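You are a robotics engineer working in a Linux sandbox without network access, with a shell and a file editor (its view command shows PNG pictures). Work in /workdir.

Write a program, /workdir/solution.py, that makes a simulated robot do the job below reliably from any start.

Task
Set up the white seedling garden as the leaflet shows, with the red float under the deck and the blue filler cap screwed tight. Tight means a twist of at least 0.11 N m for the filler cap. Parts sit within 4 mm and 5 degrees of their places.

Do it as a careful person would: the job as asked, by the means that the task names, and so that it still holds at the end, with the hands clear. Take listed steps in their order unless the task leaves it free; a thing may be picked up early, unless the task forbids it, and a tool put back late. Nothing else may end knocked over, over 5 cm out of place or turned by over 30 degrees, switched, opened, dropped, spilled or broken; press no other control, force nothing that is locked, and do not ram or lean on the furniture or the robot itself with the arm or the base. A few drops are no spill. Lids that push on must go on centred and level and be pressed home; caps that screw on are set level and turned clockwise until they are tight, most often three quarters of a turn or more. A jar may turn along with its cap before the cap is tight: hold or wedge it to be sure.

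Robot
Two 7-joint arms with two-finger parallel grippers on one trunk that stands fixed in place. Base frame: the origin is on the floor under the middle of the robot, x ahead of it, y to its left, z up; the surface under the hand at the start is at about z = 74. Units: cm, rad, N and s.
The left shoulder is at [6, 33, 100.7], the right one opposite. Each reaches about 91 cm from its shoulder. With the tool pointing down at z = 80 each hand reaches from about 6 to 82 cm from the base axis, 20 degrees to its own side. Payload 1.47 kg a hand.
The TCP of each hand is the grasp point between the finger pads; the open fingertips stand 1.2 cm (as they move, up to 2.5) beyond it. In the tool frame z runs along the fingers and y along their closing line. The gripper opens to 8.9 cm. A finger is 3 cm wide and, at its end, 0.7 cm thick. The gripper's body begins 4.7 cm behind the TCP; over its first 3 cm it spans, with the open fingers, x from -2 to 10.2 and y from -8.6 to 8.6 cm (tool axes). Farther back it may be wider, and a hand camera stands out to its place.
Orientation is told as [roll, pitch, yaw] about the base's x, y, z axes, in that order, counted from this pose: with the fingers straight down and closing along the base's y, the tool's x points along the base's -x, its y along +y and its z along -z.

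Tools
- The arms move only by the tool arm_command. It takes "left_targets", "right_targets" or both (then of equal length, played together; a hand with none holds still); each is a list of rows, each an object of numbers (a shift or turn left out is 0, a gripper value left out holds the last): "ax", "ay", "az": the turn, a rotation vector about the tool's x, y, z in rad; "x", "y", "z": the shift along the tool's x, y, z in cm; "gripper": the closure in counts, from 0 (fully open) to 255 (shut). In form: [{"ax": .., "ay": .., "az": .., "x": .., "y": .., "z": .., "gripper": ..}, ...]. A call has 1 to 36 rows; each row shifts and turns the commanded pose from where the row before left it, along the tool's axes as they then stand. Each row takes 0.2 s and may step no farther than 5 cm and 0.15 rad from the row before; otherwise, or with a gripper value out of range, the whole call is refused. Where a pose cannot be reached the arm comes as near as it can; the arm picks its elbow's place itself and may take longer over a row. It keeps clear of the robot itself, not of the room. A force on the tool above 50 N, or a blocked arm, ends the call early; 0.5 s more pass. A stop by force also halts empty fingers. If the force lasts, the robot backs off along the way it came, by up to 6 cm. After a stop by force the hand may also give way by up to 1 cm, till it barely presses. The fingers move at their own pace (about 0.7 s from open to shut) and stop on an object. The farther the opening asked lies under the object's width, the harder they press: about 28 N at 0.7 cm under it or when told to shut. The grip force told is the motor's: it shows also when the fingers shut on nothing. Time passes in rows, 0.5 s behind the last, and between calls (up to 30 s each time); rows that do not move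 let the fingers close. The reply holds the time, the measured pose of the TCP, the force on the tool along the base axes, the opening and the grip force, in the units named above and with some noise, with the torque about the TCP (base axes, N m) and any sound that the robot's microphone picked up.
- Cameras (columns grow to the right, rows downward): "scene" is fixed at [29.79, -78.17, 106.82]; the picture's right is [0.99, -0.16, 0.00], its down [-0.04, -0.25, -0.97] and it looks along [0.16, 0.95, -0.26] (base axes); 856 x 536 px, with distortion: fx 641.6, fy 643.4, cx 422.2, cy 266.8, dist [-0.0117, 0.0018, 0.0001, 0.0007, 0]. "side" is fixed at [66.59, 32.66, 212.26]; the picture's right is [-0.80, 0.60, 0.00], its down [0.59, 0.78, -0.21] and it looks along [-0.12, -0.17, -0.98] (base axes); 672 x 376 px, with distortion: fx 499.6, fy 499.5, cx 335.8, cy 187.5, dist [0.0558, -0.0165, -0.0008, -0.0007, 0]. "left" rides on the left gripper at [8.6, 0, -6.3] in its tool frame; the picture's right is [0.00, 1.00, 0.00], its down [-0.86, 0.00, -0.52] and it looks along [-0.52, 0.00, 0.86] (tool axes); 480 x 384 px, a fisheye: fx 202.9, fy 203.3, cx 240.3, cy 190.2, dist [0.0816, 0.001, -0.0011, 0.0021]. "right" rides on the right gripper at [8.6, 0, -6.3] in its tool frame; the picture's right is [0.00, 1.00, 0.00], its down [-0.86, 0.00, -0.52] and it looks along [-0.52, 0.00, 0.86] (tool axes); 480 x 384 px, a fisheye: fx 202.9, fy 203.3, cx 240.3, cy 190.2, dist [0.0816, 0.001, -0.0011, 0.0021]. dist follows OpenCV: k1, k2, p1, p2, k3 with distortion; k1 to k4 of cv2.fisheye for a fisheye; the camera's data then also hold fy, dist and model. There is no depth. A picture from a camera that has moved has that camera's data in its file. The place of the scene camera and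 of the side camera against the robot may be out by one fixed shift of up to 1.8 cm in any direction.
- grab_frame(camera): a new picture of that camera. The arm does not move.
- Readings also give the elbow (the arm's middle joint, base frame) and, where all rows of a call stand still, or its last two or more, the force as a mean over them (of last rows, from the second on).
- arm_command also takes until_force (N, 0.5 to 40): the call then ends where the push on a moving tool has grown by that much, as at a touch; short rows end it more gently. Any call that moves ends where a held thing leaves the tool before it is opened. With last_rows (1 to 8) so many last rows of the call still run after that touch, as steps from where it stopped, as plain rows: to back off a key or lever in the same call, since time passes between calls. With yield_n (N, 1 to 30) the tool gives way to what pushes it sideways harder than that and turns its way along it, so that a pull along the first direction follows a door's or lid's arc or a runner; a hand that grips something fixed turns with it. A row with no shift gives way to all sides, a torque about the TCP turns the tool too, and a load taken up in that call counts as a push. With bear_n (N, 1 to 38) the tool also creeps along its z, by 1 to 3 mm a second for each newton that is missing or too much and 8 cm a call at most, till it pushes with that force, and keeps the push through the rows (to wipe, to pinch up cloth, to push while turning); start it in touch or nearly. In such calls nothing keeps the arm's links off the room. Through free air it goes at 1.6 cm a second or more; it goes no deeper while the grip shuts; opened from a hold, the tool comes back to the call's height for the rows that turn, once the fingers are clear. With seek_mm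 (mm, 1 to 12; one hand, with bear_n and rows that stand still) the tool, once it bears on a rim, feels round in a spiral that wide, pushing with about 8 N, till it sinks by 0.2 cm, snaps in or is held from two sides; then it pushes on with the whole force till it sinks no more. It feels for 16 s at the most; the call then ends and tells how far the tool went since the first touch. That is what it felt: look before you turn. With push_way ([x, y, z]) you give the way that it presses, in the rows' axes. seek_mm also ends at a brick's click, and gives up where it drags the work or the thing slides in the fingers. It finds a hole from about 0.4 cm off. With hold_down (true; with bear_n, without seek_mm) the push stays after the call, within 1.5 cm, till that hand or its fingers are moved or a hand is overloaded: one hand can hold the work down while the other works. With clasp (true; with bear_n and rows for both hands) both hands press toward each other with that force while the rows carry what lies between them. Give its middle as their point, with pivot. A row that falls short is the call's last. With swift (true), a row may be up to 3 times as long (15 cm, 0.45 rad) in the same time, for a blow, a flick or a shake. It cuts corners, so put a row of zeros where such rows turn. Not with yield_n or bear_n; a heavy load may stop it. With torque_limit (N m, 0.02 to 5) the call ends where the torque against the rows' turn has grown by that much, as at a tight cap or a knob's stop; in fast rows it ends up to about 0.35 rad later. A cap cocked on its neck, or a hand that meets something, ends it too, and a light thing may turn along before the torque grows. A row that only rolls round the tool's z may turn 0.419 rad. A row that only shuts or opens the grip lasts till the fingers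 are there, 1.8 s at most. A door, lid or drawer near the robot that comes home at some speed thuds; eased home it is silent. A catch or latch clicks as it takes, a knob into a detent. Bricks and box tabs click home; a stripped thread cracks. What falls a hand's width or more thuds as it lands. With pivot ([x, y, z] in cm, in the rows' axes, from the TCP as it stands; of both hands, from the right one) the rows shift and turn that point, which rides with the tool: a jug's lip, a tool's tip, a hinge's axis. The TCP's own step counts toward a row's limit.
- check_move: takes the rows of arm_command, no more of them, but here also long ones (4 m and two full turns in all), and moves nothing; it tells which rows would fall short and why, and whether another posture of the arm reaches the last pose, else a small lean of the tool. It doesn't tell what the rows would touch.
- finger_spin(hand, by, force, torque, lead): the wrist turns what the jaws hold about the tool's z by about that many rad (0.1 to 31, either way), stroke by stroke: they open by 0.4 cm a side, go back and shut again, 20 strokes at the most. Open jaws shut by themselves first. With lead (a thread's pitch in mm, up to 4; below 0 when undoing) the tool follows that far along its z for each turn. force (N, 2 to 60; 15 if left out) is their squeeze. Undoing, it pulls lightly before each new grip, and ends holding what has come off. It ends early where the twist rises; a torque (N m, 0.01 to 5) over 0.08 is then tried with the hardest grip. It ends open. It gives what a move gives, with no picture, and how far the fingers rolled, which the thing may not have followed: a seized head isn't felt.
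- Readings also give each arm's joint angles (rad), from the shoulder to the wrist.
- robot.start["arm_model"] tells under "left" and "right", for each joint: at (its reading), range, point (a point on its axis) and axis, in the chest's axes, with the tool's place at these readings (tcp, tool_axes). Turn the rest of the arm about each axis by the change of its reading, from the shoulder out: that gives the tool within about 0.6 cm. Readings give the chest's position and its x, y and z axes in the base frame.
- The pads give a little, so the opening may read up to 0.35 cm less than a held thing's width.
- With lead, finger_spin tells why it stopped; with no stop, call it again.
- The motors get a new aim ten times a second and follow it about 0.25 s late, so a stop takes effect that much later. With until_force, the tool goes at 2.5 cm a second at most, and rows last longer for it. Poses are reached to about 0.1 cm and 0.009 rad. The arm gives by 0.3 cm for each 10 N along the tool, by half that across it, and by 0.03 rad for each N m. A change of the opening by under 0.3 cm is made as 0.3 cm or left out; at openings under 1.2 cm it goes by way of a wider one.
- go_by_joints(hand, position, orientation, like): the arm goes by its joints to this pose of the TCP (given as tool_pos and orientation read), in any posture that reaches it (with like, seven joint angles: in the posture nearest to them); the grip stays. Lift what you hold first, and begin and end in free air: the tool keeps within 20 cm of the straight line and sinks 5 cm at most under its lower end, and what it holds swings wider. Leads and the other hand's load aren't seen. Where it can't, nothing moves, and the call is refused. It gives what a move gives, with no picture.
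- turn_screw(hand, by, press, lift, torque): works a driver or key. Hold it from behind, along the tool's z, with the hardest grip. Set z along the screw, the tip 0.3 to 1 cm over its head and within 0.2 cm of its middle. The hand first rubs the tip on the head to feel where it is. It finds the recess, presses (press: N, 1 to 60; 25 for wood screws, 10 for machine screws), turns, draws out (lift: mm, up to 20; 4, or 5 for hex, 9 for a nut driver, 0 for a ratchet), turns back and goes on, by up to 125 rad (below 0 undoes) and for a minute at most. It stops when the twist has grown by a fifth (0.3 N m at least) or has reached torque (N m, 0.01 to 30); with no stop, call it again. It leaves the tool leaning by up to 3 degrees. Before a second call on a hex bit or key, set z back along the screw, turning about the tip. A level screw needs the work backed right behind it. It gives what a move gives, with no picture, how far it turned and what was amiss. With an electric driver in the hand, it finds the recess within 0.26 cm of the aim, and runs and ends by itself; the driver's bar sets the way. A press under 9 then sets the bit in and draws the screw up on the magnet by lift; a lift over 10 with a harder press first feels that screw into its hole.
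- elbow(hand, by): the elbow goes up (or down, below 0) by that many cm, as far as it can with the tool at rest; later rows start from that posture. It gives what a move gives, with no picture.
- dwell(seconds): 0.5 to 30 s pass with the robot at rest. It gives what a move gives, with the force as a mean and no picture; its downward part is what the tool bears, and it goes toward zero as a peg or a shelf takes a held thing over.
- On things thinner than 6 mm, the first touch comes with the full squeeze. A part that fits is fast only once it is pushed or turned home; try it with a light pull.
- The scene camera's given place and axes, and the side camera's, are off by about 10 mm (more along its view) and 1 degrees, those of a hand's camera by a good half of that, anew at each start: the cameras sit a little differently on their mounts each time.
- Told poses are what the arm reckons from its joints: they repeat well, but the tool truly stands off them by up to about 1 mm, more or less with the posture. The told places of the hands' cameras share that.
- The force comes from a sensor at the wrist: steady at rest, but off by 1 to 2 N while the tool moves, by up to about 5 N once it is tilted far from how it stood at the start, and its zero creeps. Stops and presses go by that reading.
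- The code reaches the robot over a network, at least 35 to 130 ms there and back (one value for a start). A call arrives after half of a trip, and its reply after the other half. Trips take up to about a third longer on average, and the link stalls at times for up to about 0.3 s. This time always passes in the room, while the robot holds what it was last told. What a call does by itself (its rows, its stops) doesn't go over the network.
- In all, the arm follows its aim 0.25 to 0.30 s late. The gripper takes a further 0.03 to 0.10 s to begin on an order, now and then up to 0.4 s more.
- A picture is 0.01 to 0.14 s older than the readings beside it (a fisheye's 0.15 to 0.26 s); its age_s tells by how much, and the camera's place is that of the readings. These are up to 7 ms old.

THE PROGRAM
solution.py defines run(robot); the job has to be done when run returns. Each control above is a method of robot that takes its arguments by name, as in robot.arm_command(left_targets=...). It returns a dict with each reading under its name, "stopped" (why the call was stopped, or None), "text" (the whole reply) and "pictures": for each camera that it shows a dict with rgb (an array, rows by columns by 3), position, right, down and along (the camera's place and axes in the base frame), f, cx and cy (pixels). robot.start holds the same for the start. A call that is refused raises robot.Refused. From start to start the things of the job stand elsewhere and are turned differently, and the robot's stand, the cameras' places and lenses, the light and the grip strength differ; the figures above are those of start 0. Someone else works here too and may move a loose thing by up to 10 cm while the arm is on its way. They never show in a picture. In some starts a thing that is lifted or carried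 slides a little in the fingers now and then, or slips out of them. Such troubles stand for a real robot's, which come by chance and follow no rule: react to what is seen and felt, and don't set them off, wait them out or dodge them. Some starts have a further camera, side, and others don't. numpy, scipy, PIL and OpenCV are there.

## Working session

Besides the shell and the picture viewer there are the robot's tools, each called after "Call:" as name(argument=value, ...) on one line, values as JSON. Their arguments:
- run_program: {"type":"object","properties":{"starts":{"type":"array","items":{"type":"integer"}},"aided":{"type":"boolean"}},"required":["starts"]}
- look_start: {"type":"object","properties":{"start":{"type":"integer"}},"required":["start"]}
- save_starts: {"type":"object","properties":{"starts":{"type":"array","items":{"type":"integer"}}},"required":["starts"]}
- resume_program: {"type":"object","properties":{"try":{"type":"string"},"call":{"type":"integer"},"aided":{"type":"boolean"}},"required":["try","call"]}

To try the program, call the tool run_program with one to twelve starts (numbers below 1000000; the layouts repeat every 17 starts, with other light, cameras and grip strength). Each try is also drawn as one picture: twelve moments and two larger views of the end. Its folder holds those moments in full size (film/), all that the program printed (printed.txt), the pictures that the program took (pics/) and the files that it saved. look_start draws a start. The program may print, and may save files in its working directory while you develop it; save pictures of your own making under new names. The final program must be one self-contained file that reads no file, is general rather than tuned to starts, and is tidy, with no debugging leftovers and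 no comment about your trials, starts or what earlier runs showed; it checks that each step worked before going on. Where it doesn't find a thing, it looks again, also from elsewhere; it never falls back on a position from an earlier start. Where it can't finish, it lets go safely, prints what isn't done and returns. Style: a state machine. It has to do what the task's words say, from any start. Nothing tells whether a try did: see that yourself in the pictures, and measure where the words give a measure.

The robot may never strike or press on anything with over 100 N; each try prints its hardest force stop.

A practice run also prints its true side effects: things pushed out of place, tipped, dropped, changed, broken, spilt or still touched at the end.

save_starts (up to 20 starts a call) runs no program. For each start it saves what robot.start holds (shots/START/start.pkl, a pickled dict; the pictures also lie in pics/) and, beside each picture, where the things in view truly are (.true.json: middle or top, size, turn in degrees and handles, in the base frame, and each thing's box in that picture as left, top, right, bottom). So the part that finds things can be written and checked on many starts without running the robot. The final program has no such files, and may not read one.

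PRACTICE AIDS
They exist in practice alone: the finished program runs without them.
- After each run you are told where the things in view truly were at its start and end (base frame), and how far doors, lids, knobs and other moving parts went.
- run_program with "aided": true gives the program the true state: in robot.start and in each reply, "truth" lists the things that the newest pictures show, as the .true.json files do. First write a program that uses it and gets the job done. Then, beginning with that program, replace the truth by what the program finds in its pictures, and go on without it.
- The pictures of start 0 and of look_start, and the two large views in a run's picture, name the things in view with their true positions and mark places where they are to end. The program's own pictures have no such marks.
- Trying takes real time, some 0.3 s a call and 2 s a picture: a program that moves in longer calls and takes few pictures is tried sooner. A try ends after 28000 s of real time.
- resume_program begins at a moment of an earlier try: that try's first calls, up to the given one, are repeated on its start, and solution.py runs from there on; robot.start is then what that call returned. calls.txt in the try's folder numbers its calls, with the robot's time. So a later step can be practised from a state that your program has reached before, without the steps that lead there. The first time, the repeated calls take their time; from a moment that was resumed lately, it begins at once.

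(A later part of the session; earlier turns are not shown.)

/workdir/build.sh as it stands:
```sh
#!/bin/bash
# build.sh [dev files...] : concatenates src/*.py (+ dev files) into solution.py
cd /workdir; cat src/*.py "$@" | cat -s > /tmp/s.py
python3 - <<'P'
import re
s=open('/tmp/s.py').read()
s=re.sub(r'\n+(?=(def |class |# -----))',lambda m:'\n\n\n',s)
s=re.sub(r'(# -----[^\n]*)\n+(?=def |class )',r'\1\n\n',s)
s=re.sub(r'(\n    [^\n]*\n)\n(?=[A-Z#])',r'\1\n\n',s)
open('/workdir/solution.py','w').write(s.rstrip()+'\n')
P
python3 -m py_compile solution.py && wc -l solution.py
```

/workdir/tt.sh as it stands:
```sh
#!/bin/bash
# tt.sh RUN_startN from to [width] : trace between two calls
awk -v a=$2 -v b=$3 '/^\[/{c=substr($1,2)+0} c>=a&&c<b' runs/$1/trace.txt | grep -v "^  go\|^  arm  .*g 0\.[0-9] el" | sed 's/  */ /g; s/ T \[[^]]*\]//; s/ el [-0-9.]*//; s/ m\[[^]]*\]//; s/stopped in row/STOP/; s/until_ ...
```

Call:
run_program(starts=[280,281,282,283,284,285,286,287,288,289,290,291])

```text
start 280: the program ran to its end; ended at 1199 s after 838 calls; force stops 0; side effects: none; picture: runs/055_start280/film.png
truly, at the start (base frame, cm): garden tank middle [64.6, -6.9, 77.5], turned -91.0 degrees; level float middle [46.4, -31.0, 78.1], turned 65.0 degrees; garden deck middle [42.3, -5.5, 75.1], turned -90.0 degrees; net cup middle [46.4, 18.4, 76.5], turned 6.0 degrees; seedling plug middle [45.0, 25.1, 76.6], turned 8.0 degrees; clear dome middle [42.7, 36.8, 76.3], turned -149.0 degrees; kale marker middle [57.0, -34.5, 77.5], turned -89.0 degrees; net cup middle [62.3, 21.4, 76.5], turned -140.0 degrees; seedling plug middle [39.1, 26.4, 76.6], turned -36.0 degrees; clear dome middle [78.4, 28.5, 76.3], turned 18.0 degrees; basil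 marker middle [62.0, -34.4, 77.5], turned -89.0 degrees; net cup middle [51.6, 42.5, 76.5], turned -88.0 degrees; seedling plug middle [58.0, 34.0, 76.6], turned 71.0 degrees; clear dome middle [84.3, 37.8, 76.3], turned -96.0 degrees; chard marker middle [52.0, -34.6, 77.5], turned -89.0 degrees; lamp post middle [68.5, -31.6, 83.5], turned -89.0 degrees
truly, at the end (base frame, cm): garden tank middle [64.6, -6.9, 77.5], turned -91.0 degrees; level float middle [65.9, 5.3, 78.7], turned 49.0 degrees; garden deck middle [64.7, -6.8, 81.1], turned -91.0 degrees; net cup middle [65.9, -6.8, 79.2], turned -18.0 degrees; seedling plug middle [66.1, 0.1, 79.7], turned -4.0 degrees; clear dome middle [65.9, -13.5, 83.1], turned -134.0 degrees; kale marker middle [61.0, -0.1, 83.0], turned -91.0 degrees; net cup middle [66.0, 0.0, 79.2], turned -152.0 degrees; seedling plug middle [65.9, -6.9, 79.7], turned 27.0 degrees; clear dome middle [66.0, 0.0, 83.1], turned -11.0 degrees; basil marker middle [60.9, -6.8, 83.0], turned -91.0 degrees; net cup middle [65.9, -13.6, 79.2], turned 120.0 degrees; seedling plug middle [65.8, -13.6, 79.7], turned 43.0 degrees; clear dome middle [66.0, -6.7, 83.1], turned -143.0 degrees; chard marker middle [60.9, -13.6, 83.0], turned -90.0 degrees; lamp post middle [64.4, -23.2, 85.5], turned -75.0 degrees
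The garden is set up.

start 281: the program ran to its end; ended at 1006 s after 723 calls; force stops 0; side effects: none; picture: runs/055_start281/film.png
truly, at the start (base frame, cm): garden tank middle [56.8, -7.5, 77.5], turned -93.0 degrees; level float middle [30.8, -29.3, 78.1], turned 46.0 degrees; garden deck middle [34.5, -10.0, 75.1], turned -90.0 degrees; net cup middle [28.7, 16.0, 76.5], turned -47.0 degrees; seedling plug middle [32.5, 23.6, 76.6], turned -145.0 degrees; clear dome middle [47.9, 22.6, 76.3], turned -111.0 degrees; kale marker middle [49.0, -37.7, 77.5], turned -90.0 degrees; net cup middle [45.5, 14.0, 76.5], turned -90.0 degrees; seedling plug middle [37.1, 14.1, 76.6], turned -168.0 degrees; clear dome middle [47.8, 39.3, 76.3], turned -32.0 degrees; basil marker middle [54.0, -37.8, 77.5], turned -90.0 degrees; net cup middle [73.6, 33.3, 76.5], turned -16.0 degrees; seedling plug middle [55.4, 36.3, 76.6], turned -73.0 degrees; clear dome middle [58.0, 17.2, 76.3], turned 90.0 degrees; chard marker middle [44.0, -37.7, 77.5], turned -90.0 degrees; lamp post middle [60.6, -35.1, 83.5], turned -90.0 degrees
truly, at the end (base frame, cm): garden tank middle [56.6, -7.6, 77.5], turned -94.0 degrees; level float middle [58.6, 4.6, 78.7], turned 12.0 degrees; garden deck middle [56.6, -7.5, 81.1], turned -94.0 degrees; net cup middle [57.9, -7.6, 79.2], turned -161.0 degrees; seedling plug middle [57.9, -7.6, 79.7], turned -169.0 degrees; clear dome middle [57.9, -7.7, 83.1], turned -146.0 degrees; kale marker middle [53.3, -0.5, 83.0], turned -94.0 degrees; net cup middle [58.2, -0.8, 79.2], turned -108.0 degrees; seedling plug middle [58.2, -0.9, 79.7], turned -172.0 degrees; clear dome middle [57.4, -14.3, 83.1], turned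 159.0 degrees; basil marker middle [52.8, -7.3, 83.0], turned -93.0 degrees; net cup middle [57.4, -14.3, 79.2], turned -141.0 degrees; seedling plug middle [57.5, -14.3, 79.7], turned 162.0 degrees; clear dome middle [58.2, -0.8, 83.1], turned 72.0 degrees; chard marker middle [52.4, -14.1, 83.0], turned -94.0 degrees; lamp post middle [55.5, -23.8, 85.5], turned -79.0 degrees
The garden is set up.

start 282: the program ran to its end; ended at 1062 s after 742 calls; force stops 0; side effects: none; picture: runs/055_start282/film.png
truly, at the start (base frame, cm): garden tank middle [63.3, -11.2, 77.5], turned -84.0 degrees; level float middle [39.1, -40.2, 78.1], turned 135.0 degrees; garden deck middle [38.7, -7.1, 75.1], turned -89.0 degrees; net cup middle [35.3, 16.5, 76.5], turned 53.0 degrees; seedling plug middle [44.0, 14.4, 76.6], turned -88.0 degrees; clear dome middle [39.0, 36.0, 76.3], turned 127.0 degrees; kale marker middle [52.9, -38.5, 77.5], turned -80.0 degrees; net cup middle [49.1, 26.0, 76.5], turned -172.0 degrees; seedling plug middle [50.0, 33.7, 76.6], turned -68.0 degrees; clear dome middle [75.5, 34.4, 76.3], turned -46.0 degrees; basil marker middle [57.8, -37.6, 77.5], turned -80.0 degrees; net cup middle [58.0, 16.6, 76.5], turned 5.0 degrees; seedling plug middle [67.5, 21.0, 76.6], turned -15.0 degrees; clear dome middle [62.5, 28.3, 76.3], turned 39.0 degrees; chard marker middle [47.9, -39.4, 77.5], turned -80.0 degrees; lamp post middle [63.8, -33.8, 83.5], turned -80.0 degrees
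truly, at the end (base frame, cm): garden tank middle [63.4, -11.1, 77.5], turned -84.0 degrees; level float middle [63.3, 1.1, 78.7], turned 126.0 degrees; garden deck middle [63.4, -11.2, 81.1], turned -84.0 degrees; net cup middle [64.5, -11.1, 79.2], turned -53.0 degrees; seedling plug middle [64.5, -11.1, 79.7], turned -104.0 degrees; clear dome middle [65.3, -17.7, 83.1], turned 5.0 degrees; kale marker middle [58.9, -4.8, 83.0], turned -84.0 degrees; net cup middle [65.4, -17.8, 79.2], turned 41.0 degrees; seedling plug middle [65.4, -17.9, 79.7], turned 99.0 degrees; clear dome middle [64.4, -11.2, 83.1], turned -111.0 degrees; basil marker middle [59.5, -11.5, 83.0], turned -84.0 degrees; net cup middle [63.8, -4.3, 79.2], turned 0.0 degrees; seedling plug middle [63.9, -4.3, 79.7], turned -23.0 degrees; clear dome middle [63.7, -4.3, 83.1], turned 3.0 degrees; chard marker middle [60.3, -18.3, 83.0], turned -84.0 degrees; lamp post middle [65.2, -27.3, 85.5], turned -69.0 degrees
The garden is set up.

start 283: the program ran to its end; ended at 1461 s after 935 calls; force stops 0; side effects: none; picture: runs/055_start283/film.png
truly, at the start (base frame, cm): garden tank middle [68.5, 5.6, 77.5], turned -85.0 degrees; level float middle [47.8, -23.5, 78.1], turned -86.0 degrees; garden deck middle [44.0, 0.1, 75.1], turned 88.0 degrees; net cup middle [70.9, 29.7, 76.5], turned -70.0 degrees; seedling plug middle [65.7, 44.9, 76.6], turned 165.0 degrees; clear dome middle [51.2, 44.1, 76.3], turned 73.0 degrees; kale marker middle [58.6, -22.1, 77.5], turned -85.0 degrees; net cup middle [42.6, 28.0, 76.5], turned -80.0 degrees; seedling plug middle [44.4, 20.9, 76.6], turned -165.0 degrees; clear dome middle [41.3, 40.3, 76.3], turned 61.0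 degrees; basil marker middle [63.6, -21.7, 77.5], turned -85.0 degrees; net cup middle [72.4, 52.9, 76.5], turned 92.0 degrees; seedling plug middle [52.6, 32.2, 76.6], turned 17.0 degrees; clear dome middle [57.6, 52.4, 76.3], turned 107.0 degrees; chard marker middle [53.6, -22.6, 77.5], turned -85.0 degrees; lamp post middle [69.9, -18.5, 83.5], turned -85.0 degrees
truly, at the end (base frame, cm): garden tank middle [67.3, 5.4, 77.5], turned -87.0 degrees; level float middle [68.0, 17.7, 78.7], turned -69.0 degrees; garden deck middle [67.4, 5.4, 81.1], turned -87.0 degrees; net cup middle [68.6, 5.5, 79.2], turned -69.0 degrees; seedling plug middle [69.1, -1.3, 79.7], turned -107.0 degrees; clear dome middle [68.2, 12.1, 83.1], turned 47.0 degrees; kale marker middle [63.2, 12.0, 83.0], turned -87.0 degrees; net cup middle [69.0, -1.3, 79.2], turned 22.0 degrees; seedling plug middle [68.2, 12.0, 79.7], turned -164.0 degrees; clear dome middle [68.6, 5.5, 83.1], turned 111.0 degrees; basil marker middle [63.6, 5.2, 83.0], turned -87.0 degrees; net cup middle [68.2, 12.1, 79.2], turned 17.0 degrees; seedling plug middle [68.6, 5.6, 79.7], turned 1.0 degrees; clear dome middle [69.0, -1.3, 83.1], turned 82.0 degrees; chard marker middle [63.9, -1.5, 83.0], turned -87.0 degrees; lamp post middle [68.1, -10.9, 85.5], turned -72.0 degrees
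The garden is set up.

start 284: the program ran to its end; ended at 1109 s after 734 calls; force stops 0; side effects: none; picture: runs/055_start284/film.png
truly, at the start (base frame, cm): garden tank middle [70.8, -5.7, 77.5], turned -91.0 degrees; level float middle [45.0, -33.5, 78.1], turned -44.0 degrees; garden deck middle [47.2, -5.0, 75.1], turned -89.0 degrees; net cup middle [51.3, 21.4, 76.5], turned -20.0 degrees; seedling plug middle [53.7, 39.5, 76.6], turned 63.0 degrees; clear dome middle [56.0, 31.7, 76.3], turned 50.0 degrees; kale marker middle [57.5, -32.8, 77.5], turned -80.0 degrees; net cup middle [88.8, 27.6, 76.5], turned -84.0 degrees; seedling plug middle [82.2, 21.1, 76.6], turned -158.0 degrees; clear dome middle [62.9, 42.1, 76.3], turned -177.0 degrees; basil marker middle [62.4, -31.9, 77.5], turned -80.0 degrees; net cup middle [69.2, 18.6, 76.5], turned 145.0 degrees; seedling plug middle [66.6, 28.4, 76.6], turned 19.0 degrees; clear dome middle [71.0, 40.9, 76.3], turned -152.0 degrees; chard marker middle [52.6, -33.7, 77.5], turned -80.0 degrees; lamp post middle [68.4, -28.1, 83.5], turned -80.0 degrees
truly, at the end (base frame, cm): garden tank middle [70.8, -5.7, 77.5], turned -91.0 degrees; level float middle [72.3, 6.5, 78.7], turned -89.0 degrees; garden deck middle [70.8, -5.7, 81.1], turned -91.0 degrees; net cup middle [72.1, -5.7, 79.2], turned 77.0 degrees; seedling plug middle [71.9, -12.5, 79.7], turned -77.0 degrees; clear dome middle [72.2, 1.2, 83.1], turned 1.0 degrees; kale marker middle [67.2, 1.2, 83.0], turned -91.0 degrees; net cup middle [71.9, -12.5, 79.2], turned -117.0 degrees; seedling plug middle [72.2, 1.1, 79.7], turned -158.0 degrees; clear dome middle [71.9, -12.5, 83.1], turned 33.0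 degrees; basil marker middle [67.1, -5.6, 83.0], turned -91.0 degrees; net cup middle [72.2, 1.1, 79.2], turned 145.0 degrees; seedling plug middle [72.1, -5.8, 79.7], turned -15.0 degrees; clear dome middle [72.1, -5.7, 83.1], turned 147.0 degrees; chard marker middle [66.9, -12.4, 83.0], turned -91.0 degrees; lamp post middle [70.5, -22.0, 85.5], turned -76.0 degrees
The garden is set up.

start 285: the program ran to its end; ended at 1065 s after 733 calls; force stops 0; side effects: none; picture: runs/055_start285/film.png
truly, at the start (base frame, cm): garden tank middle [72.6, 2.5, 77.5], turned -85.0 degrees; level float middle [53.5, -24.4, 78.1], turned -87.0 degrees; garden deck middle [48.3, 3.7, 75.1], turned -88.0 degrees; net cup middle [47.2, 26.6, 76.5], turned -141.0 degrees; seedling plug middle [66.0, 41.0, 76.6], turned 90.0 degrees; clear dome middle [73.6, 41.1, 76.3], turned 150.0 degrees; kale marker middle [63.7, -23.1, 77.5], turned -93.0 degrees; net cup middle [46.6, 40.2, 76.5], turned 103.0 degrees; seedling plug middle [72.4, 33.2, 76.6], turned 74.0 degrees; clear dome middle [61.9, 32.3, 76.3], turned 98.0 degrees; basil marker middle [68.7, -23.4, 77.5], turned -93.0 degrees; net cup middle [71.1, 55.3, 76.5], turned 172.0 degrees; seedling plug middle [44.4, 49.4, 76.6], turned -149.0 degrees; clear dome middle [81.6, 42.7, 76.3], turned 95.0 degrees; chard marker middle [58.7, -22.8, 77.5], turned -93.0 degrees; lamp post middle [75.4, -21.1, 83.5], turned -93.0 degrees
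truly, at the end (base frame, cm): garden tank middle [72.3, 2.6, 77.5], turned -84.0 degrees; level float middle [72.3, 14.9, 78.7], turned -141.0 degrees; garden deck middle [72.2, 2.6, 81.1], turned -84.0 degrees; net cup middle [72.7, 9.5, 79.2], turned -139.0 degrees; seedling plug middle [73.4, 2.7, 79.7], turned 70.0 degrees; clear dome middle [73.4, 2.6, 83.1], turned 96.0 degrees; kale marker middle [67.7, 8.9, 83.0], turned -84.0 degrees; net cup middle [73.4, 2.6, 79.2], turned -24.0 degrees; seedling plug middle [72.6, 9.6, 79.7], turned 59.0 degrees; clear dome middle [72.7, 9.5, 83.1], turned 71.0 degrees; basil marker middle [68.5, 2.1, 83.0], turned 96.0 degrees; net cup middle [74.1, -4.1, 79.2], turned 113.0 degrees; seedling plug middle [74.1, -4.1, 79.7], turned -131.0 degrees; clear dome middle [74.0, -4.1, 83.1], turned 83.0 degrees; chard marker middle [69.2, -4.6, 83.0], turned -84.0 degrees; lamp post middle [73.9, -13.7, 85.5], turned -84.0 degrees
The garden is set up.

start 286: the program ran to its end; ended at 1250 s after 833 calls; force stops 0; side effects: none; picture: runs/055_start286/film.png
truly, at the start (base frame, cm): garden tank middle [67.0, -8.3, 77.5], turned -96.0 degrees; level float middle [49.6, -39.1, 78.1], turned -54.0 degrees; garden deck middle [43.4, -3.2, 75.1], turned -87.0 degrees; net cup middle [42.4, 19.5, 76.5], turned 170.0 degrees; seedling plug middle [88.9, 15.9, 76.6], turned -39.0 degrees; clear dome middle [50.6, 37.8, 76.3], turned -143.0 degrees; kale marker middle [59.8, -36.3, 77.5], turned -95.0 degrees; net cup middle [55.6, 27.1, 76.5], turned 86.0 degrees; seedling plug middle [47.0, 28.2, 76.6], turned 122.0 degrees; clear dome middle [60.5, 37.7, 76.3], turned 93.0 degrees; basil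 marker middle [64.7, -36.7, 77.5], turned -95.0 degrees; net cup middle [76.1, 15.9, 76.5], turned -85.0 degrees; seedling plug middle [55.4, 17.2, 76.6], turned -25.0 degrees; clear dome middle [79.9, 29.5, 76.3], turned 152.0 degrees; chard marker middle [54.8, -35.9, 77.5], turned -95.0 degrees; lamp post middle [71.5, -34.5, 83.5], turned -95.0 degrees
truly, at the end (base frame, cm): garden tank middle [66.8, -8.4, 77.5], turned -96.0 degrees; level float middle [69.3, 3.6, 78.7], turned -90.0 degrees; garden deck middle [66.9, -8.4, 81.1], turned -96.0 degrees; net cup middle [68.1, -8.4, 79.2], turned 56.0 degrees; seedling plug middle [68.2, -8.5, 79.7], turned -94.0 degrees; clear dome middle [67.3, -15.1, 83.1], turned 44.0 degrees; kale marker middle [63.8, -1.2, 83.0], turned -96.0 degrees; net cup middle [67.3, -15.1, 79.2], turned -25.0 degrees; seedling plug middle [67.4, -15.1, 79.7], turned -102.0 degrees; clear dome middle [68.3, -8.3, 83.1], turned -64.0 degrees; basil marker middle [63.1, -8.0, 83.0], turned -97.0 degrees; net cup middle [68.9, -1.7, 79.2], turned -95.0 degrees; seedling plug middle [68.8, -1.7, 79.7], turned 8.0 degrees; clear dome middle [68.8, -1.6, 83.1], turned 85.0 degrees; chard marker middle [62.4, -14.7, 83.0], turned -96.0 degrees; lamp post middle [65.0, -24.5, 85.5], turned -82.0 degrees
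The garden is set up.

start 287: the program ran to its end; ended at 1125 s after 748 calls; force stops 0; side effects: none; picture: runs/055_start287/film.png
truly, at the start (base frame, cm): garden tank middle [68.0, -7.9, 77.5], turned -87.0 degrees; level float middle [81.9, -31.0, 78.1], turned 82.0 degrees; garden deck middle [43.3, -13.3, 75.1], turned -90.0 degrees; net cup middle [69.3, 16.5, 76.5], turned 159.0 degrees; seedling plug middle [62.7, 34.3, 76.6], turned 91.0 degrees; clear dome middle [47.7, 23.5, 76.3], turned -73.0 degrees; kale marker middle [57.2, -32.5, 77.5], turned -90.0 degrees; net cup middle [57.6, 22.9, 76.5], turned -21.0 degrees; seedling plug middle [45.5, 35.1, 76.6], turned 1.0 degrees; clear dome middle [69.1, 27.4, 76.3], turned -146.0 degrees; basil marker middle [62.2, -32.4, 77.5], turned -90.0 degrees; net cup middle [39.8, 26.1, 76.5], turned 99.0 degrees; seedling plug middle [82.6, 36.1, 76.6], turned 90.0 degrees; clear dome middle [43.3, 44.5, 76.3], turned -72.0 degrees; chard marker middle [52.2, -32.5, 77.5], turned -90.0 degrees; lamp post middle [68.8, -29.7, 83.5], turned -90.0 degrees
truly, at the end (base frame, cm): garden tank middle [67.8, -7.9, 77.5], turned -87.0 degrees; level float middle [68.4, 4.4, 78.7], turned 84.0 degrees; garden deck middle [67.9, -7.9, 81.1], turned -87.0 degrees; net cup middle [68.7, -1.0, 79.2], turned 135.0 degrees; seedling plug middle [68.6, -1.1, 79.7], turned 62.0 degrees; clear dome middle [69.2, -7.8, 83.1], turned -40.0 degrees; kale marker middle [63.8, -1.3, 83.0], turned -87.0 degrees; net cup middle [69.2, -7.8, 79.2], turned -70.0 degrees; seedling plug middle [69.5, -14.7, 79.7], turned 2.0 degrees; clear dome middle [68.7, -1.0, 83.1], turned -173.0 degrees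; basil marker middle [64.1, -8.1, 83.0], turned -87.0 degrees; net cup middle [69.5, -14.6, 79.2], turned -50.0 degrees; seedling plug middle [69.2, -7.7, 79.7], turned 53.0 degrees; clear dome middle [69.6, -14.7, 83.1], turned 111.0 degrees; chard marker middle [64.5, -14.8, 83.0], turned -87.0 degrees; lamp post middle [68.6, -24.2, 85.5], turned -87.0 degrees
The garden is set up.

start 288: the program ran to its end; ended at 1071 s after 728 calls; force stops 0; side effects: none; picture: runs/055_start288/film.png
truly, at the start (base frame, cm): garden tank middle [62.6, -12.4, 77.5], turned -96.0 degrees; level float middle [43.3, -28.2, 78.1], turned 149.0 degrees; garden deck middle [38.5, -8.7, 75.1], turned -88.0 degrees; net cup middle [40.7, 17.3, 76.5], turned -168.0 degrees; seedling plug middle [34.2, 29.5, 76.6], turned 6.0 degrees; clear dome middle [42.0, 28.7, 76.3], turned 117.0 degrees; kale marker middle [53.4, -37.8, 77.5], turned -97.0 degrees; net cup middle [42.8, 37.6, 76.5], turned -105.0 degrees; seedling plug middle [73.4, 35.1, 76.6], turned 114.0 degrees; clear dome middle [68.7, 23.4, 76.3], turned 68.0 degrees; basil marker middle [58.4, -38.5, 77.5], turned -97.0 degrees; net cup middle [57.8, 26.1, 76.5], turned -43.0 degrees; seedling plug middle [60.7, 17.0, 76.6], turned -172.0 degrees; clear dome middle [53.1, 12.6, 76.3], turned -7.0 degrees; chard marker middle [48.4, -37.2, 77.5], turned -97.0 degrees; lamp post middle [65.3, -36.6, 83.5], turned -97.0 degrees
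truly, at the end (base frame, cm): garden tank middle [63.4, -12.5, 77.5], turned -100.0 degrees; level float middle [66.7, -0.6, 78.7], turned 109.0 degrees; garden deck middle [63.4, -12.6, 81.1], turned -100.0 degrees; net cup middle [65.8, -6.2, 79.2], turned 91.0 degrees; seedling plug middle [63.4, -19.5, 79.7], turned 87.0 degrees; clear dome middle [63.4, -19.5, 83.1], turned -27.0 degrees; kale marker middle [60.9, -5.2, 83.0], turned -100.0 degrees; net cup middle [63.5, -19.5, 79.2], turned 140.0 degrees; seedling plug middle [64.6, -12.8, 79.7], turned 62.0 degrees; clear dome middle [64.5, -12.8, 83.1], turned 14.0 degrees; basil marker middle [59.7, -11.9, 83.0], turned -100.0 degrees; net cup middle [64.6, -12.8, 79.2], turned -98.0 degrees; seedling plug middle [65.8, -6.2, 79.7], turned -170.0 degrees; clear dome middle [65.7, -6.3, 83.1], turned -29.0 degrees; chard marker middle [58.5, -18.5, 83.0], turned -100.0 degrees; lamp post middle [60.6, -28.6, 85.5], turned -85.0 degrees
The garden is set up.

start 289: the program ran to its end; ended at 1033 s after 724 calls; force stops 0; side effects: none; picture: runs/055_start289/film.png
truly, at the start (base frame, cm): garden tank middle [57.1, -2.5, 77.5], turned 82.0 degrees; level float middle [35.6, -22.7, 78.1], turned -84.0 degrees; garden deck middle [33.3, -1.2, 75.1], turned -85.0 degrees; net cup middle [55.5, 36.4, 76.5], turned -81.0 degrees; seedling plug middle [31.8, 20.7, 76.6], turned -78.0 degrees; clear dome middle [39.5, 22.6, 76.3], turned 67.0 degrees; kale marker middle [47.9, -28.1, 77.5], turned -93.0 degrees; net cup middle [49.4, 26.0, 76.5], turned 179.0 degrees; seedling plug middle [61.9, 40.8, 76.6], turned 84.0 degrees; clear dome middle [62.8, 34.4, 76.3], turned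 96.0 degrees; basil marker middle [52.9, -28.3, 77.5], turned -93.0 degrees; net cup middle [57.2, 26.1, 76.5], turned -52.0 degrees; seedling plug middle [71.7, 27.9, 76.6], turned 22.0 degrees; clear dome middle [59.0, 48.4, 76.3], turned 87.0 degrees; chard marker middle [42.9, -27.9, 77.5], turned -93.0 degrees; lamp post middle [59.6, -26.0, 83.5], turned -93.0 degrees
truly, at the end (base frame, cm): garden tank middle [57.0, -2.4, 77.5], turned 82.0 degrees; level float middle [54.1, -14.4, 78.7], turned -139.0 degrees; garden deck middle [57.0, -2.5, 81.1], turned 81.0 degrees; net cup middle [54.8, -9.1, 79.2], turned -136.0 degrees; seedling plug middle [56.8, 4.4, 79.7], turned -88.0 degrees; clear dome middle [56.9, 4.5, 83.1], turned 59.0 degrees; kale marker middle [59.8, -9.7, 83.0], turned -98.0 degrees; net cup middle [55.7, -2.4, 79.2], turned 147.0 degrees; seedling plug middle [54.8, -9.2, 79.7], turned 36.0 degrees; clear dome middle [55.7, -2.4, 83.1], turned 74.0 degrees; basil marker middle [60.8, -3.0, 83.0], turned -98.0 degrees; net cup middle [56.9, 4.5, 79.2], turned -62.0 degrees; seedling plug middle [55.7, -2.4, 79.7], turned 2.0 degrees; clear dome middle [54.9, -9.2, 83.1], turned 18.0 degrees; chard marker middle [61.8, 3.8, 83.0], turned -98.0 degrees; lamp post middle [54.6, -18.5, 85.5], turned -83.0 degrees
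The garden is set up.

start 290: the program ran to its end; ended at 1137 s after 774 calls; force stops 0; side effects: none; picture: runs/055_start290/film.png
truly, at the start (base frame, cm): garden tank middle [63.3, -11.6, 77.5], turned -89.0 degrees; level float middle [38.7, -28.9, 78.1], turned 73.0 degrees; garden deck middle [39.5, -10.0, 75.1], turned -90.0 degrees; net cup middle [37.3, 21.5, 76.5], turned -102.0 degrees; seedling plug middle [38.4, 12.4, 76.6], turned 114.0 degrees; clear dome middle [38.7, 37.7, 76.3], turned -8.0 degrees; kale marker middle [52.6, -38.5, 77.5], turned -86.0 degrees; net cup middle [57.5, 26.4, 76.5], turned -126.0 degrees; seedling plug middle [32.2, 9.4, 76.6], turned -176.0 degrees; clear dome middle [45.9, 27.4, 76.3], turned 3.0 degrees; basil marker middle [57.6, -38.2, 77.5], turned -86.0 degrees; net cup middle [60.2, 13.4, 76.5], turned -74.0 degrees; seedling plug middle [68.3, 40.6, 76.6], turned 67.0 degrees; clear dome middle [51.6, 15.1, 76.3], turned 12.0 degrees; chard marker middle [47.6, -38.8, 77.5], turned -86.0 degrees; lamp post middle [64.0, -35.1, 83.5], turned -86.0 degrees
truly, at the end (base frame, cm): garden tank middle [63.3, -11.4, 77.5], turned -89.0 degrees; level float middle [64.2, 0.8, 78.7], turned 44.0 degrees; garden deck middle [63.3, -11.3, 81.1], turned -89.0 degrees; net cup middle [64.7, -18.2, 79.2], turned -57.0 degrees; seedling plug middle [64.4, -4.5, 79.7], turned -105.0 degrees; clear dome middle [64.7, -18.2, 83.1], turned -145.0 degrees; kale marker middle [59.3, -4.7, 83.0], turned -88.0 degrees; net cup middle [64.6, -11.3, 79.2], turned 77.0 degrees; seedling plug middle [64.6, -11.4, 79.7], turned 146.0 degrees; clear dome middle [64.5, -11.3, 83.1], turned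 -161.0 degrees; basil marker middle [59.6, -11.5, 83.0], turned -89.0 degrees; net cup middle [64.5, -4.5, 79.2], turned -73.0 degrees; seedling plug middle [64.8, -18.3, 79.7], turned -62.0 degrees; clear dome middle [64.5, -4.5, 83.1], turned 151.0 degrees; chard marker middle [59.7, -18.3, 83.0], turned -89.0 degrees; lamp post middle [63.7, -27.7, 85.5], turned -74.0 degrees
The garden is set up.

start 291: the program ran to its end; ended at 1132 s after 752 calls; force stops 0; side effects: none; picture: runs/055_start291/film.png
truly, at the start (base frame, cm): garden tank middle [68.7, -10.6, 77.5], turned -93.0 degrees; level float middle [49.9, -27.3, 78.1], turned 56.0 degrees; garden deck middle [45.8, -7.7, 75.1], turned -89.0 degrees; net cup middle [78.5, 36.0, 76.5], turned 84.0 degrees; seedling plug middle [44.4, 29.0, 76.6], turned -170.0 degrees; clear dome middle [63.4, 19.8, 76.3], turned 75.0 degrees; kale marker middle [52.6, -35.9, 77.5], turned -91.0 degrees; net cup middle [41.3, 37.7, 76.5], turned 55.0 degrees; seedling plug middle [70.3, 16.9, 76.6], turned 82.0 degrees; clear dome middle [80.4, 13.5, 76.3], turned 56.0 degrees; basil marker middle [57.6, -35.9, 77.5], turned -91.0 degrees; net cup middle [49.1, 15.6, 76.5], turned -176.0 degrees; seedling plug middle [56.2, 26.5, 76.6], turned 116.0 degrees; clear dome middle [55.3, 38.6, 76.3], turned 84.0 degrees; chard marker middle [47.6, -35.8, 77.5], turned -91.0 degrees; lamp post middle [64.2, -33.3, 83.5], turned -91.0 degrees
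truly, at the end (base frame, cm): garden tank middle [68.4, -10.6, 77.5], turned -94.0 degrees; level float middle [70.4, 1.4, 78.7], turned -157.0 degrees; garden deck middle [68.5, -10.6, 81.1], turned -94.0 degrees; net cup middle [69.7, -10.6, 79.2], turned 20.0 degrees; seedling plug middle [69.2, -17.3, 79.7], turned 63.0 degrees; clear dome middle [69.6, -10.6, 83.1], turned 25.0 degrees; kale marker middle [65.2, -3.5, 83.0], turned -94.0 degrees; net cup middle [69.2, -17.5, 79.2], turned -53.0 degrees; seedling plug middle [70.2, -4.0, 79.7], turned 8.0 degrees; clear dome middle [70.1, -3.9, 83.1], turned 23.0 degrees; basil marker middle [64.7, -10.4, 83.0], turned -94.0 degrees; net cup middle [70.1, -3.9, 79.2], turned 103.0 degrees; seedling plug middle [69.7, -10.7, 79.7], turned -107.0 degrees; clear dome middle [69.2, -17.5, 83.1], turned -53.0 degrees; chard marker middle [64.2, -17.1, 83.0], turned -94.0 degrees; lamp post middle [67.3, -26.9, 85.5], turned -79.0 degrees
The garden is set up.
```

```bash
cd /workdir; ./sum.py 055 2>&1 | grep -v "FINI.*set up\|DOUBT .* 1$\|PIN .* True" | cut -c1-125; grep -l "leant\|hardest" runs/055_*/trace.txt
```

```text
== 055_start280
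  294 AIM p59 net cup float left tilt 0.00: SAY Setback: the net cup seems to have slid in the fingers
  297 EXAMINE net cup float left tilt 0.00
  329 GRAS p70 plug cap left tilt 0.30: SAY Setback: the plug didn't come along
  366 GRAS p79 plug cap left tilt 0.30: SAY Setback: the plug didn't come along
  786 DRAW lamp bar right tilt 0.00 DRAW
== 055_start281
== 055_start282
  290 AIM p60 net cup float left tilt 0.00: SAY Setback: the net cup seems to have slid in the fingers
  296 EXAMINE net cup float left tilt 0.00
== 055_start283
  119 CHEC p33 deck left tilt 0.15: DOUBT deck 3
  119 CHEC p36 deck left tilt 0.15: DOUBT deck 6
  119 CHEC p36 deck left tilt 0.15: SAY Setback: the deck isn't in its seat
  292 CARR p63 net cup cap left tilt 0.15: SAY Setback: the left arm was stopped, or lost its load, on its way
  335 PUT_DOWN net cup left tilt 1.61 ASIDE
  378 PUT_DOWN net cup left tilt 0.71 ASIDE
  576 AIM p123 plug float left tilt 0.00: SAY Setback: the plug seems to have slid in the fingers
  579 EXAMINE plug float left tilt 0.00
== 055_start284
  261 AIM p53 net cup middle left tilt 0.30: SAY Setback: the net cup seems to have slid in the fingers
  264 EXAMINE net cup middle left tilt 0.30
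== 055_start285
== 055_start286
  315 GRAS p66 plug cap left tilt 0.38: SAY Setback: the plug didn't come along
  362 PUT_DOWN plug left tilt 0.89 ASIDE
  520 GRAS p110 dome middle left tilt 0.30: SAY Setback: the dome isn't where it was
== 055_start287
  275 GRAS p55 net cup float left tilt 0.15: SAY Setback: the net cup isn't where it was
== 055_start288
== 055_start289
== 055_start290
  213 GRAS p43 net cup cap left tilt 0.38: SAY Setback: the net cup isn't where it was
  526 EXAMINE dome float left tilt 0.00
  dome float left tilt 0.00: 2 tries
== 055_start291
  130 GRAS p35 filler cap right tilt 0.00: SAY Setback: the cap isn't where it was
```

```bash
cd /workdir && ./build.sh && python3 names.py; wc -l solution.py; awk 'length>120' solution.py | wc -l; grep -n "open(\|pickle\|truth\|np.load\|imwrite\|\.save" solution.py; md5sum solution.py
```

```text
2161 solution.py
unused local score in spot
unused globals ['run']
unused methods ['__init__'] unread attrs []
long lines []
2161 solution.py
0
de75cf0d7c9562df8946ad82eccaa844  solution.py
```

```bash
cd /workdir && ./tt.sh 055_start283 100 200 | head -150
```

```text
[104] CARRY t=171
[108] AIM t=179
 pic 29
 fit deck 0.48 99 d [0.1 0.02 0.09 0.34 0.13 0.48]
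 best deck 0.64 115 d [ 6.85 0.05 1.1 0.24 -0.02 0.47] lean 0.00
 arm {'uf': 4.0} [64.64,5.01,87.31] F [-0.3,-0.1,-1.5] w 1.19 g 28.5 2.1s 
 pic 30
 fit deck 0.53 212 d [0.11 0.01 0.12 0.45 0.22 0.6 ]
 best deck 0.69 244 d [6.87 0.08 1.09 0.64 0.1 0.66] lean 0.01
 arm {'uf': 4.0} [64.62,4.99,87.39] F [-0.3,0.0,-1.6] w 1.19 g 28.2 1.9s 
[114] SEAT t=185
 arm {'uf': 4.0} [64.59,5.03,84.76] F [-0.2,0.0,-1.7] w 1.19 g 28.2 3.7s STOP 15): the force on the tool changed by as m
 arm {'bear_n': 6} [64.61,4.98,84.23] F [-1.6,0.5,4.6] w 1.19 g 27.9 2.2s 
 arm [64.61,4.99,84.27] F [0.1,-0.5,0.6] w 1.19 g 27.4 0.8s 
[117] RELEASE t=192 off [-0.01 0.01 0.35 0.06 0.52 0.09]
[119] CHECK t=194
 pic 31
 fit tank 0.62 214 d [ 0.03 -0.03 -0. 0. 0. -0.2 ]
 pic 32
 pic 33
 fit tank 0.54 706 d [-0.06 0. -0. 0. 0. -0.03]
 fit deck 0.46 204 d [-0.09 0.04 0.17 -0.17 0.52 -0.39]
 fit deck 0.49 283 d [-0.15 0.03 0.2 0.75 2.51 -0.17]
 DOUBT deck 3
 pic 34
 pic 35
 pic 36
 fit deck 0.51 466 d [-0.12 0.01 0.22 -0.03 0.75 -0.44]
 fit deck 0.51 609 d [-0.15 0. 0.22 0.61 2.44 -0.23]
 DOUBT deck 6
SAY Setback: the deck isn't in its seat
[137] RECOVER t=224
[137] CHOOSE t=224
[137] SEARCH t=224
 pic 37
 pic 38
 pic 39
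 best deck 0.52 423 d [-0.13 -0.06 0.76 2.69 -0.52 -0.8 ] lean 0.05
 best deck 0.32 192 d [ 1.46 -0.94 -5.32 -12.84 5.99 2.31] lean 0.25
 best deck 0.33 183 d [ 1.92 -0.85 -5.75 -9.16 19.76 176.06] lean 0.25
 best deck 0.28 152 d [ -8.01 -0.82 -5.34 -10.03 4.27 1.44] lean 0.19
 best deck 0.38 250 d [ 0.47 0.12 -0.68 16.3 0.24 -0.18] lean 0.28
 best deck 0.24 152 d [ 0.1 0.05 -0.24 -8.41 6.93 178.2 ] lean 0.12
 best deck 0.74 495 d [-7.03 -0.05 0.55 -0.04 2.44 -0.21] lean 0.04
 best deck 0.81 593 d [-7. -0.05 0.57 -0.46 2.66 -0.12] lean 0.05
 best deck 0.38 299 d [ -6.95 -0.03 1.07 -0.9 -0.9 -179.83] lean 0.01
 best deck 0.37 298 d [ 0.49 -0.1 0.73 -0.56 1.44 1.08] lean 0.03
 pic 40
 pic 41
 pic 42
 best deck 0.84 1235 d [-0.01 -0.03 0. -0.22 -0.07 0.03] lean 0.05
 best deck 0.11 145 d [ 0.21 0.56 -6.02 1.03 -3.91 172. ] lean 0.00
 PIN deck True [67.78 12.51 81.32] lean 0.05 
[155] CHOOSE t=267
[155] APPROACH t=267 deck [67.77 12.55] left tilt 0.15
 pic 43
 pic 44
 fit tank 0.87 385 d [-0.07 0.01 -0. 0. 0. 0.03]
 pic 45
 fit deck 0.77 187 d [-0.01 -0.01 0. -0. 0. -0.01]
[165] GRASP t=285
 arm {'uf': 4.0} [64.01,12.34,88.03] F [-0.4,0.1,-0.5] w 3.0 g 0.1 2.2s 
 pic 46
 fit deck 0.72 332 d [-0.01 0. -0. 0. -0. 0.01]
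 arm {'uf': 4.0} [64.03,12.33,84.49] F [-0.4,0.0,-0.3] w 3.0 g 0.1 2.5s 
 pic 47
 fit deck 0.71 442 d [-0.01 -0.01 0. 0. 0. -0. ]
 arm [64.06,12.35,84.48] F [0.6,0.1,-0.4] w 1.19 g 27.4 1.0s 
 arm [64.07,12.39,93.5] F [-0.2,0.1,-1.9] w 1.19 g 27.6 1.5s 
[175] CARRY t=296
[176] AIM t=297
 pic 48
 fit deck 0.63 130 d [-0.02 0.07 -0.07 -0.11 -0.03 0.16]
 best deck 0.63 130 d [-0. 0.06 -0.09 -0.23 -0.08 0.12] lean 0.00
 arm {'uf': 4.0} [64.58,5.56,87.15] F [-0.3,0.2,-1.7] w 1.19 g 27.8 2.2s 
 pic 49
 fit deck 0.68 278 d [-0.01 0.09 -0.06 0.04 -0.04 0.18]
 best deck 0.68 280 d [-0.02 0.1 -0.04 0.14 -0.02 0.21] lean 0.00
 arm {'uf': 4.0} [64.59,5.57,87.19] F [-0.3,0.2,-1.8] w 1.19 g 27.4 2.0s 
[182] SEAT t=304
 arm {'uf': 4.0} [64.62,5.58,83.82] F [-0.3,-0.2,-0.2] w 1.19 g 28.4 4.6s STOP 20): the force on the tool changed by as 
 arm {'bear_n': 6} [64.65,5.57,83.81] F [-2.8,1.2,4.3] w 1.19 g 27.8 2.3s 
 arm [64.64,5.57,83.81] F [-0.5,-0.1,1.0] w 1.19 g 28.3 0.8s 
[185] RELEASE t=311 off [-0. 0.01 0.01 0.07 -0.05 0.03]
[187] CHECK t=314
 pic 50
 fit tank 0.82 257 d [ 0.04 -0.05 -0. 0. 0. -0.15]
 pic 51
 pic 52
 fit tank 0.77 976 d [ 0.02 -0.02 -0. 0. 0. 0.06]
 fit deck 0.87 399 d [-0.01 0.07 -0.07 0.53 0.05 -0.1 ]
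 fit deck 0.87 399 d [-0.01 0.08 -0.08 0.74 0.04 -0.13]
[196] CHOOSE t=330
[196] APPROACH t=330 filler cap [ 42.58 -26.56] right tilt 0.00
 pic 53
 fit cap 0.92 47 d [-0.06 0.12 0. 0. 0. 0. ]
```

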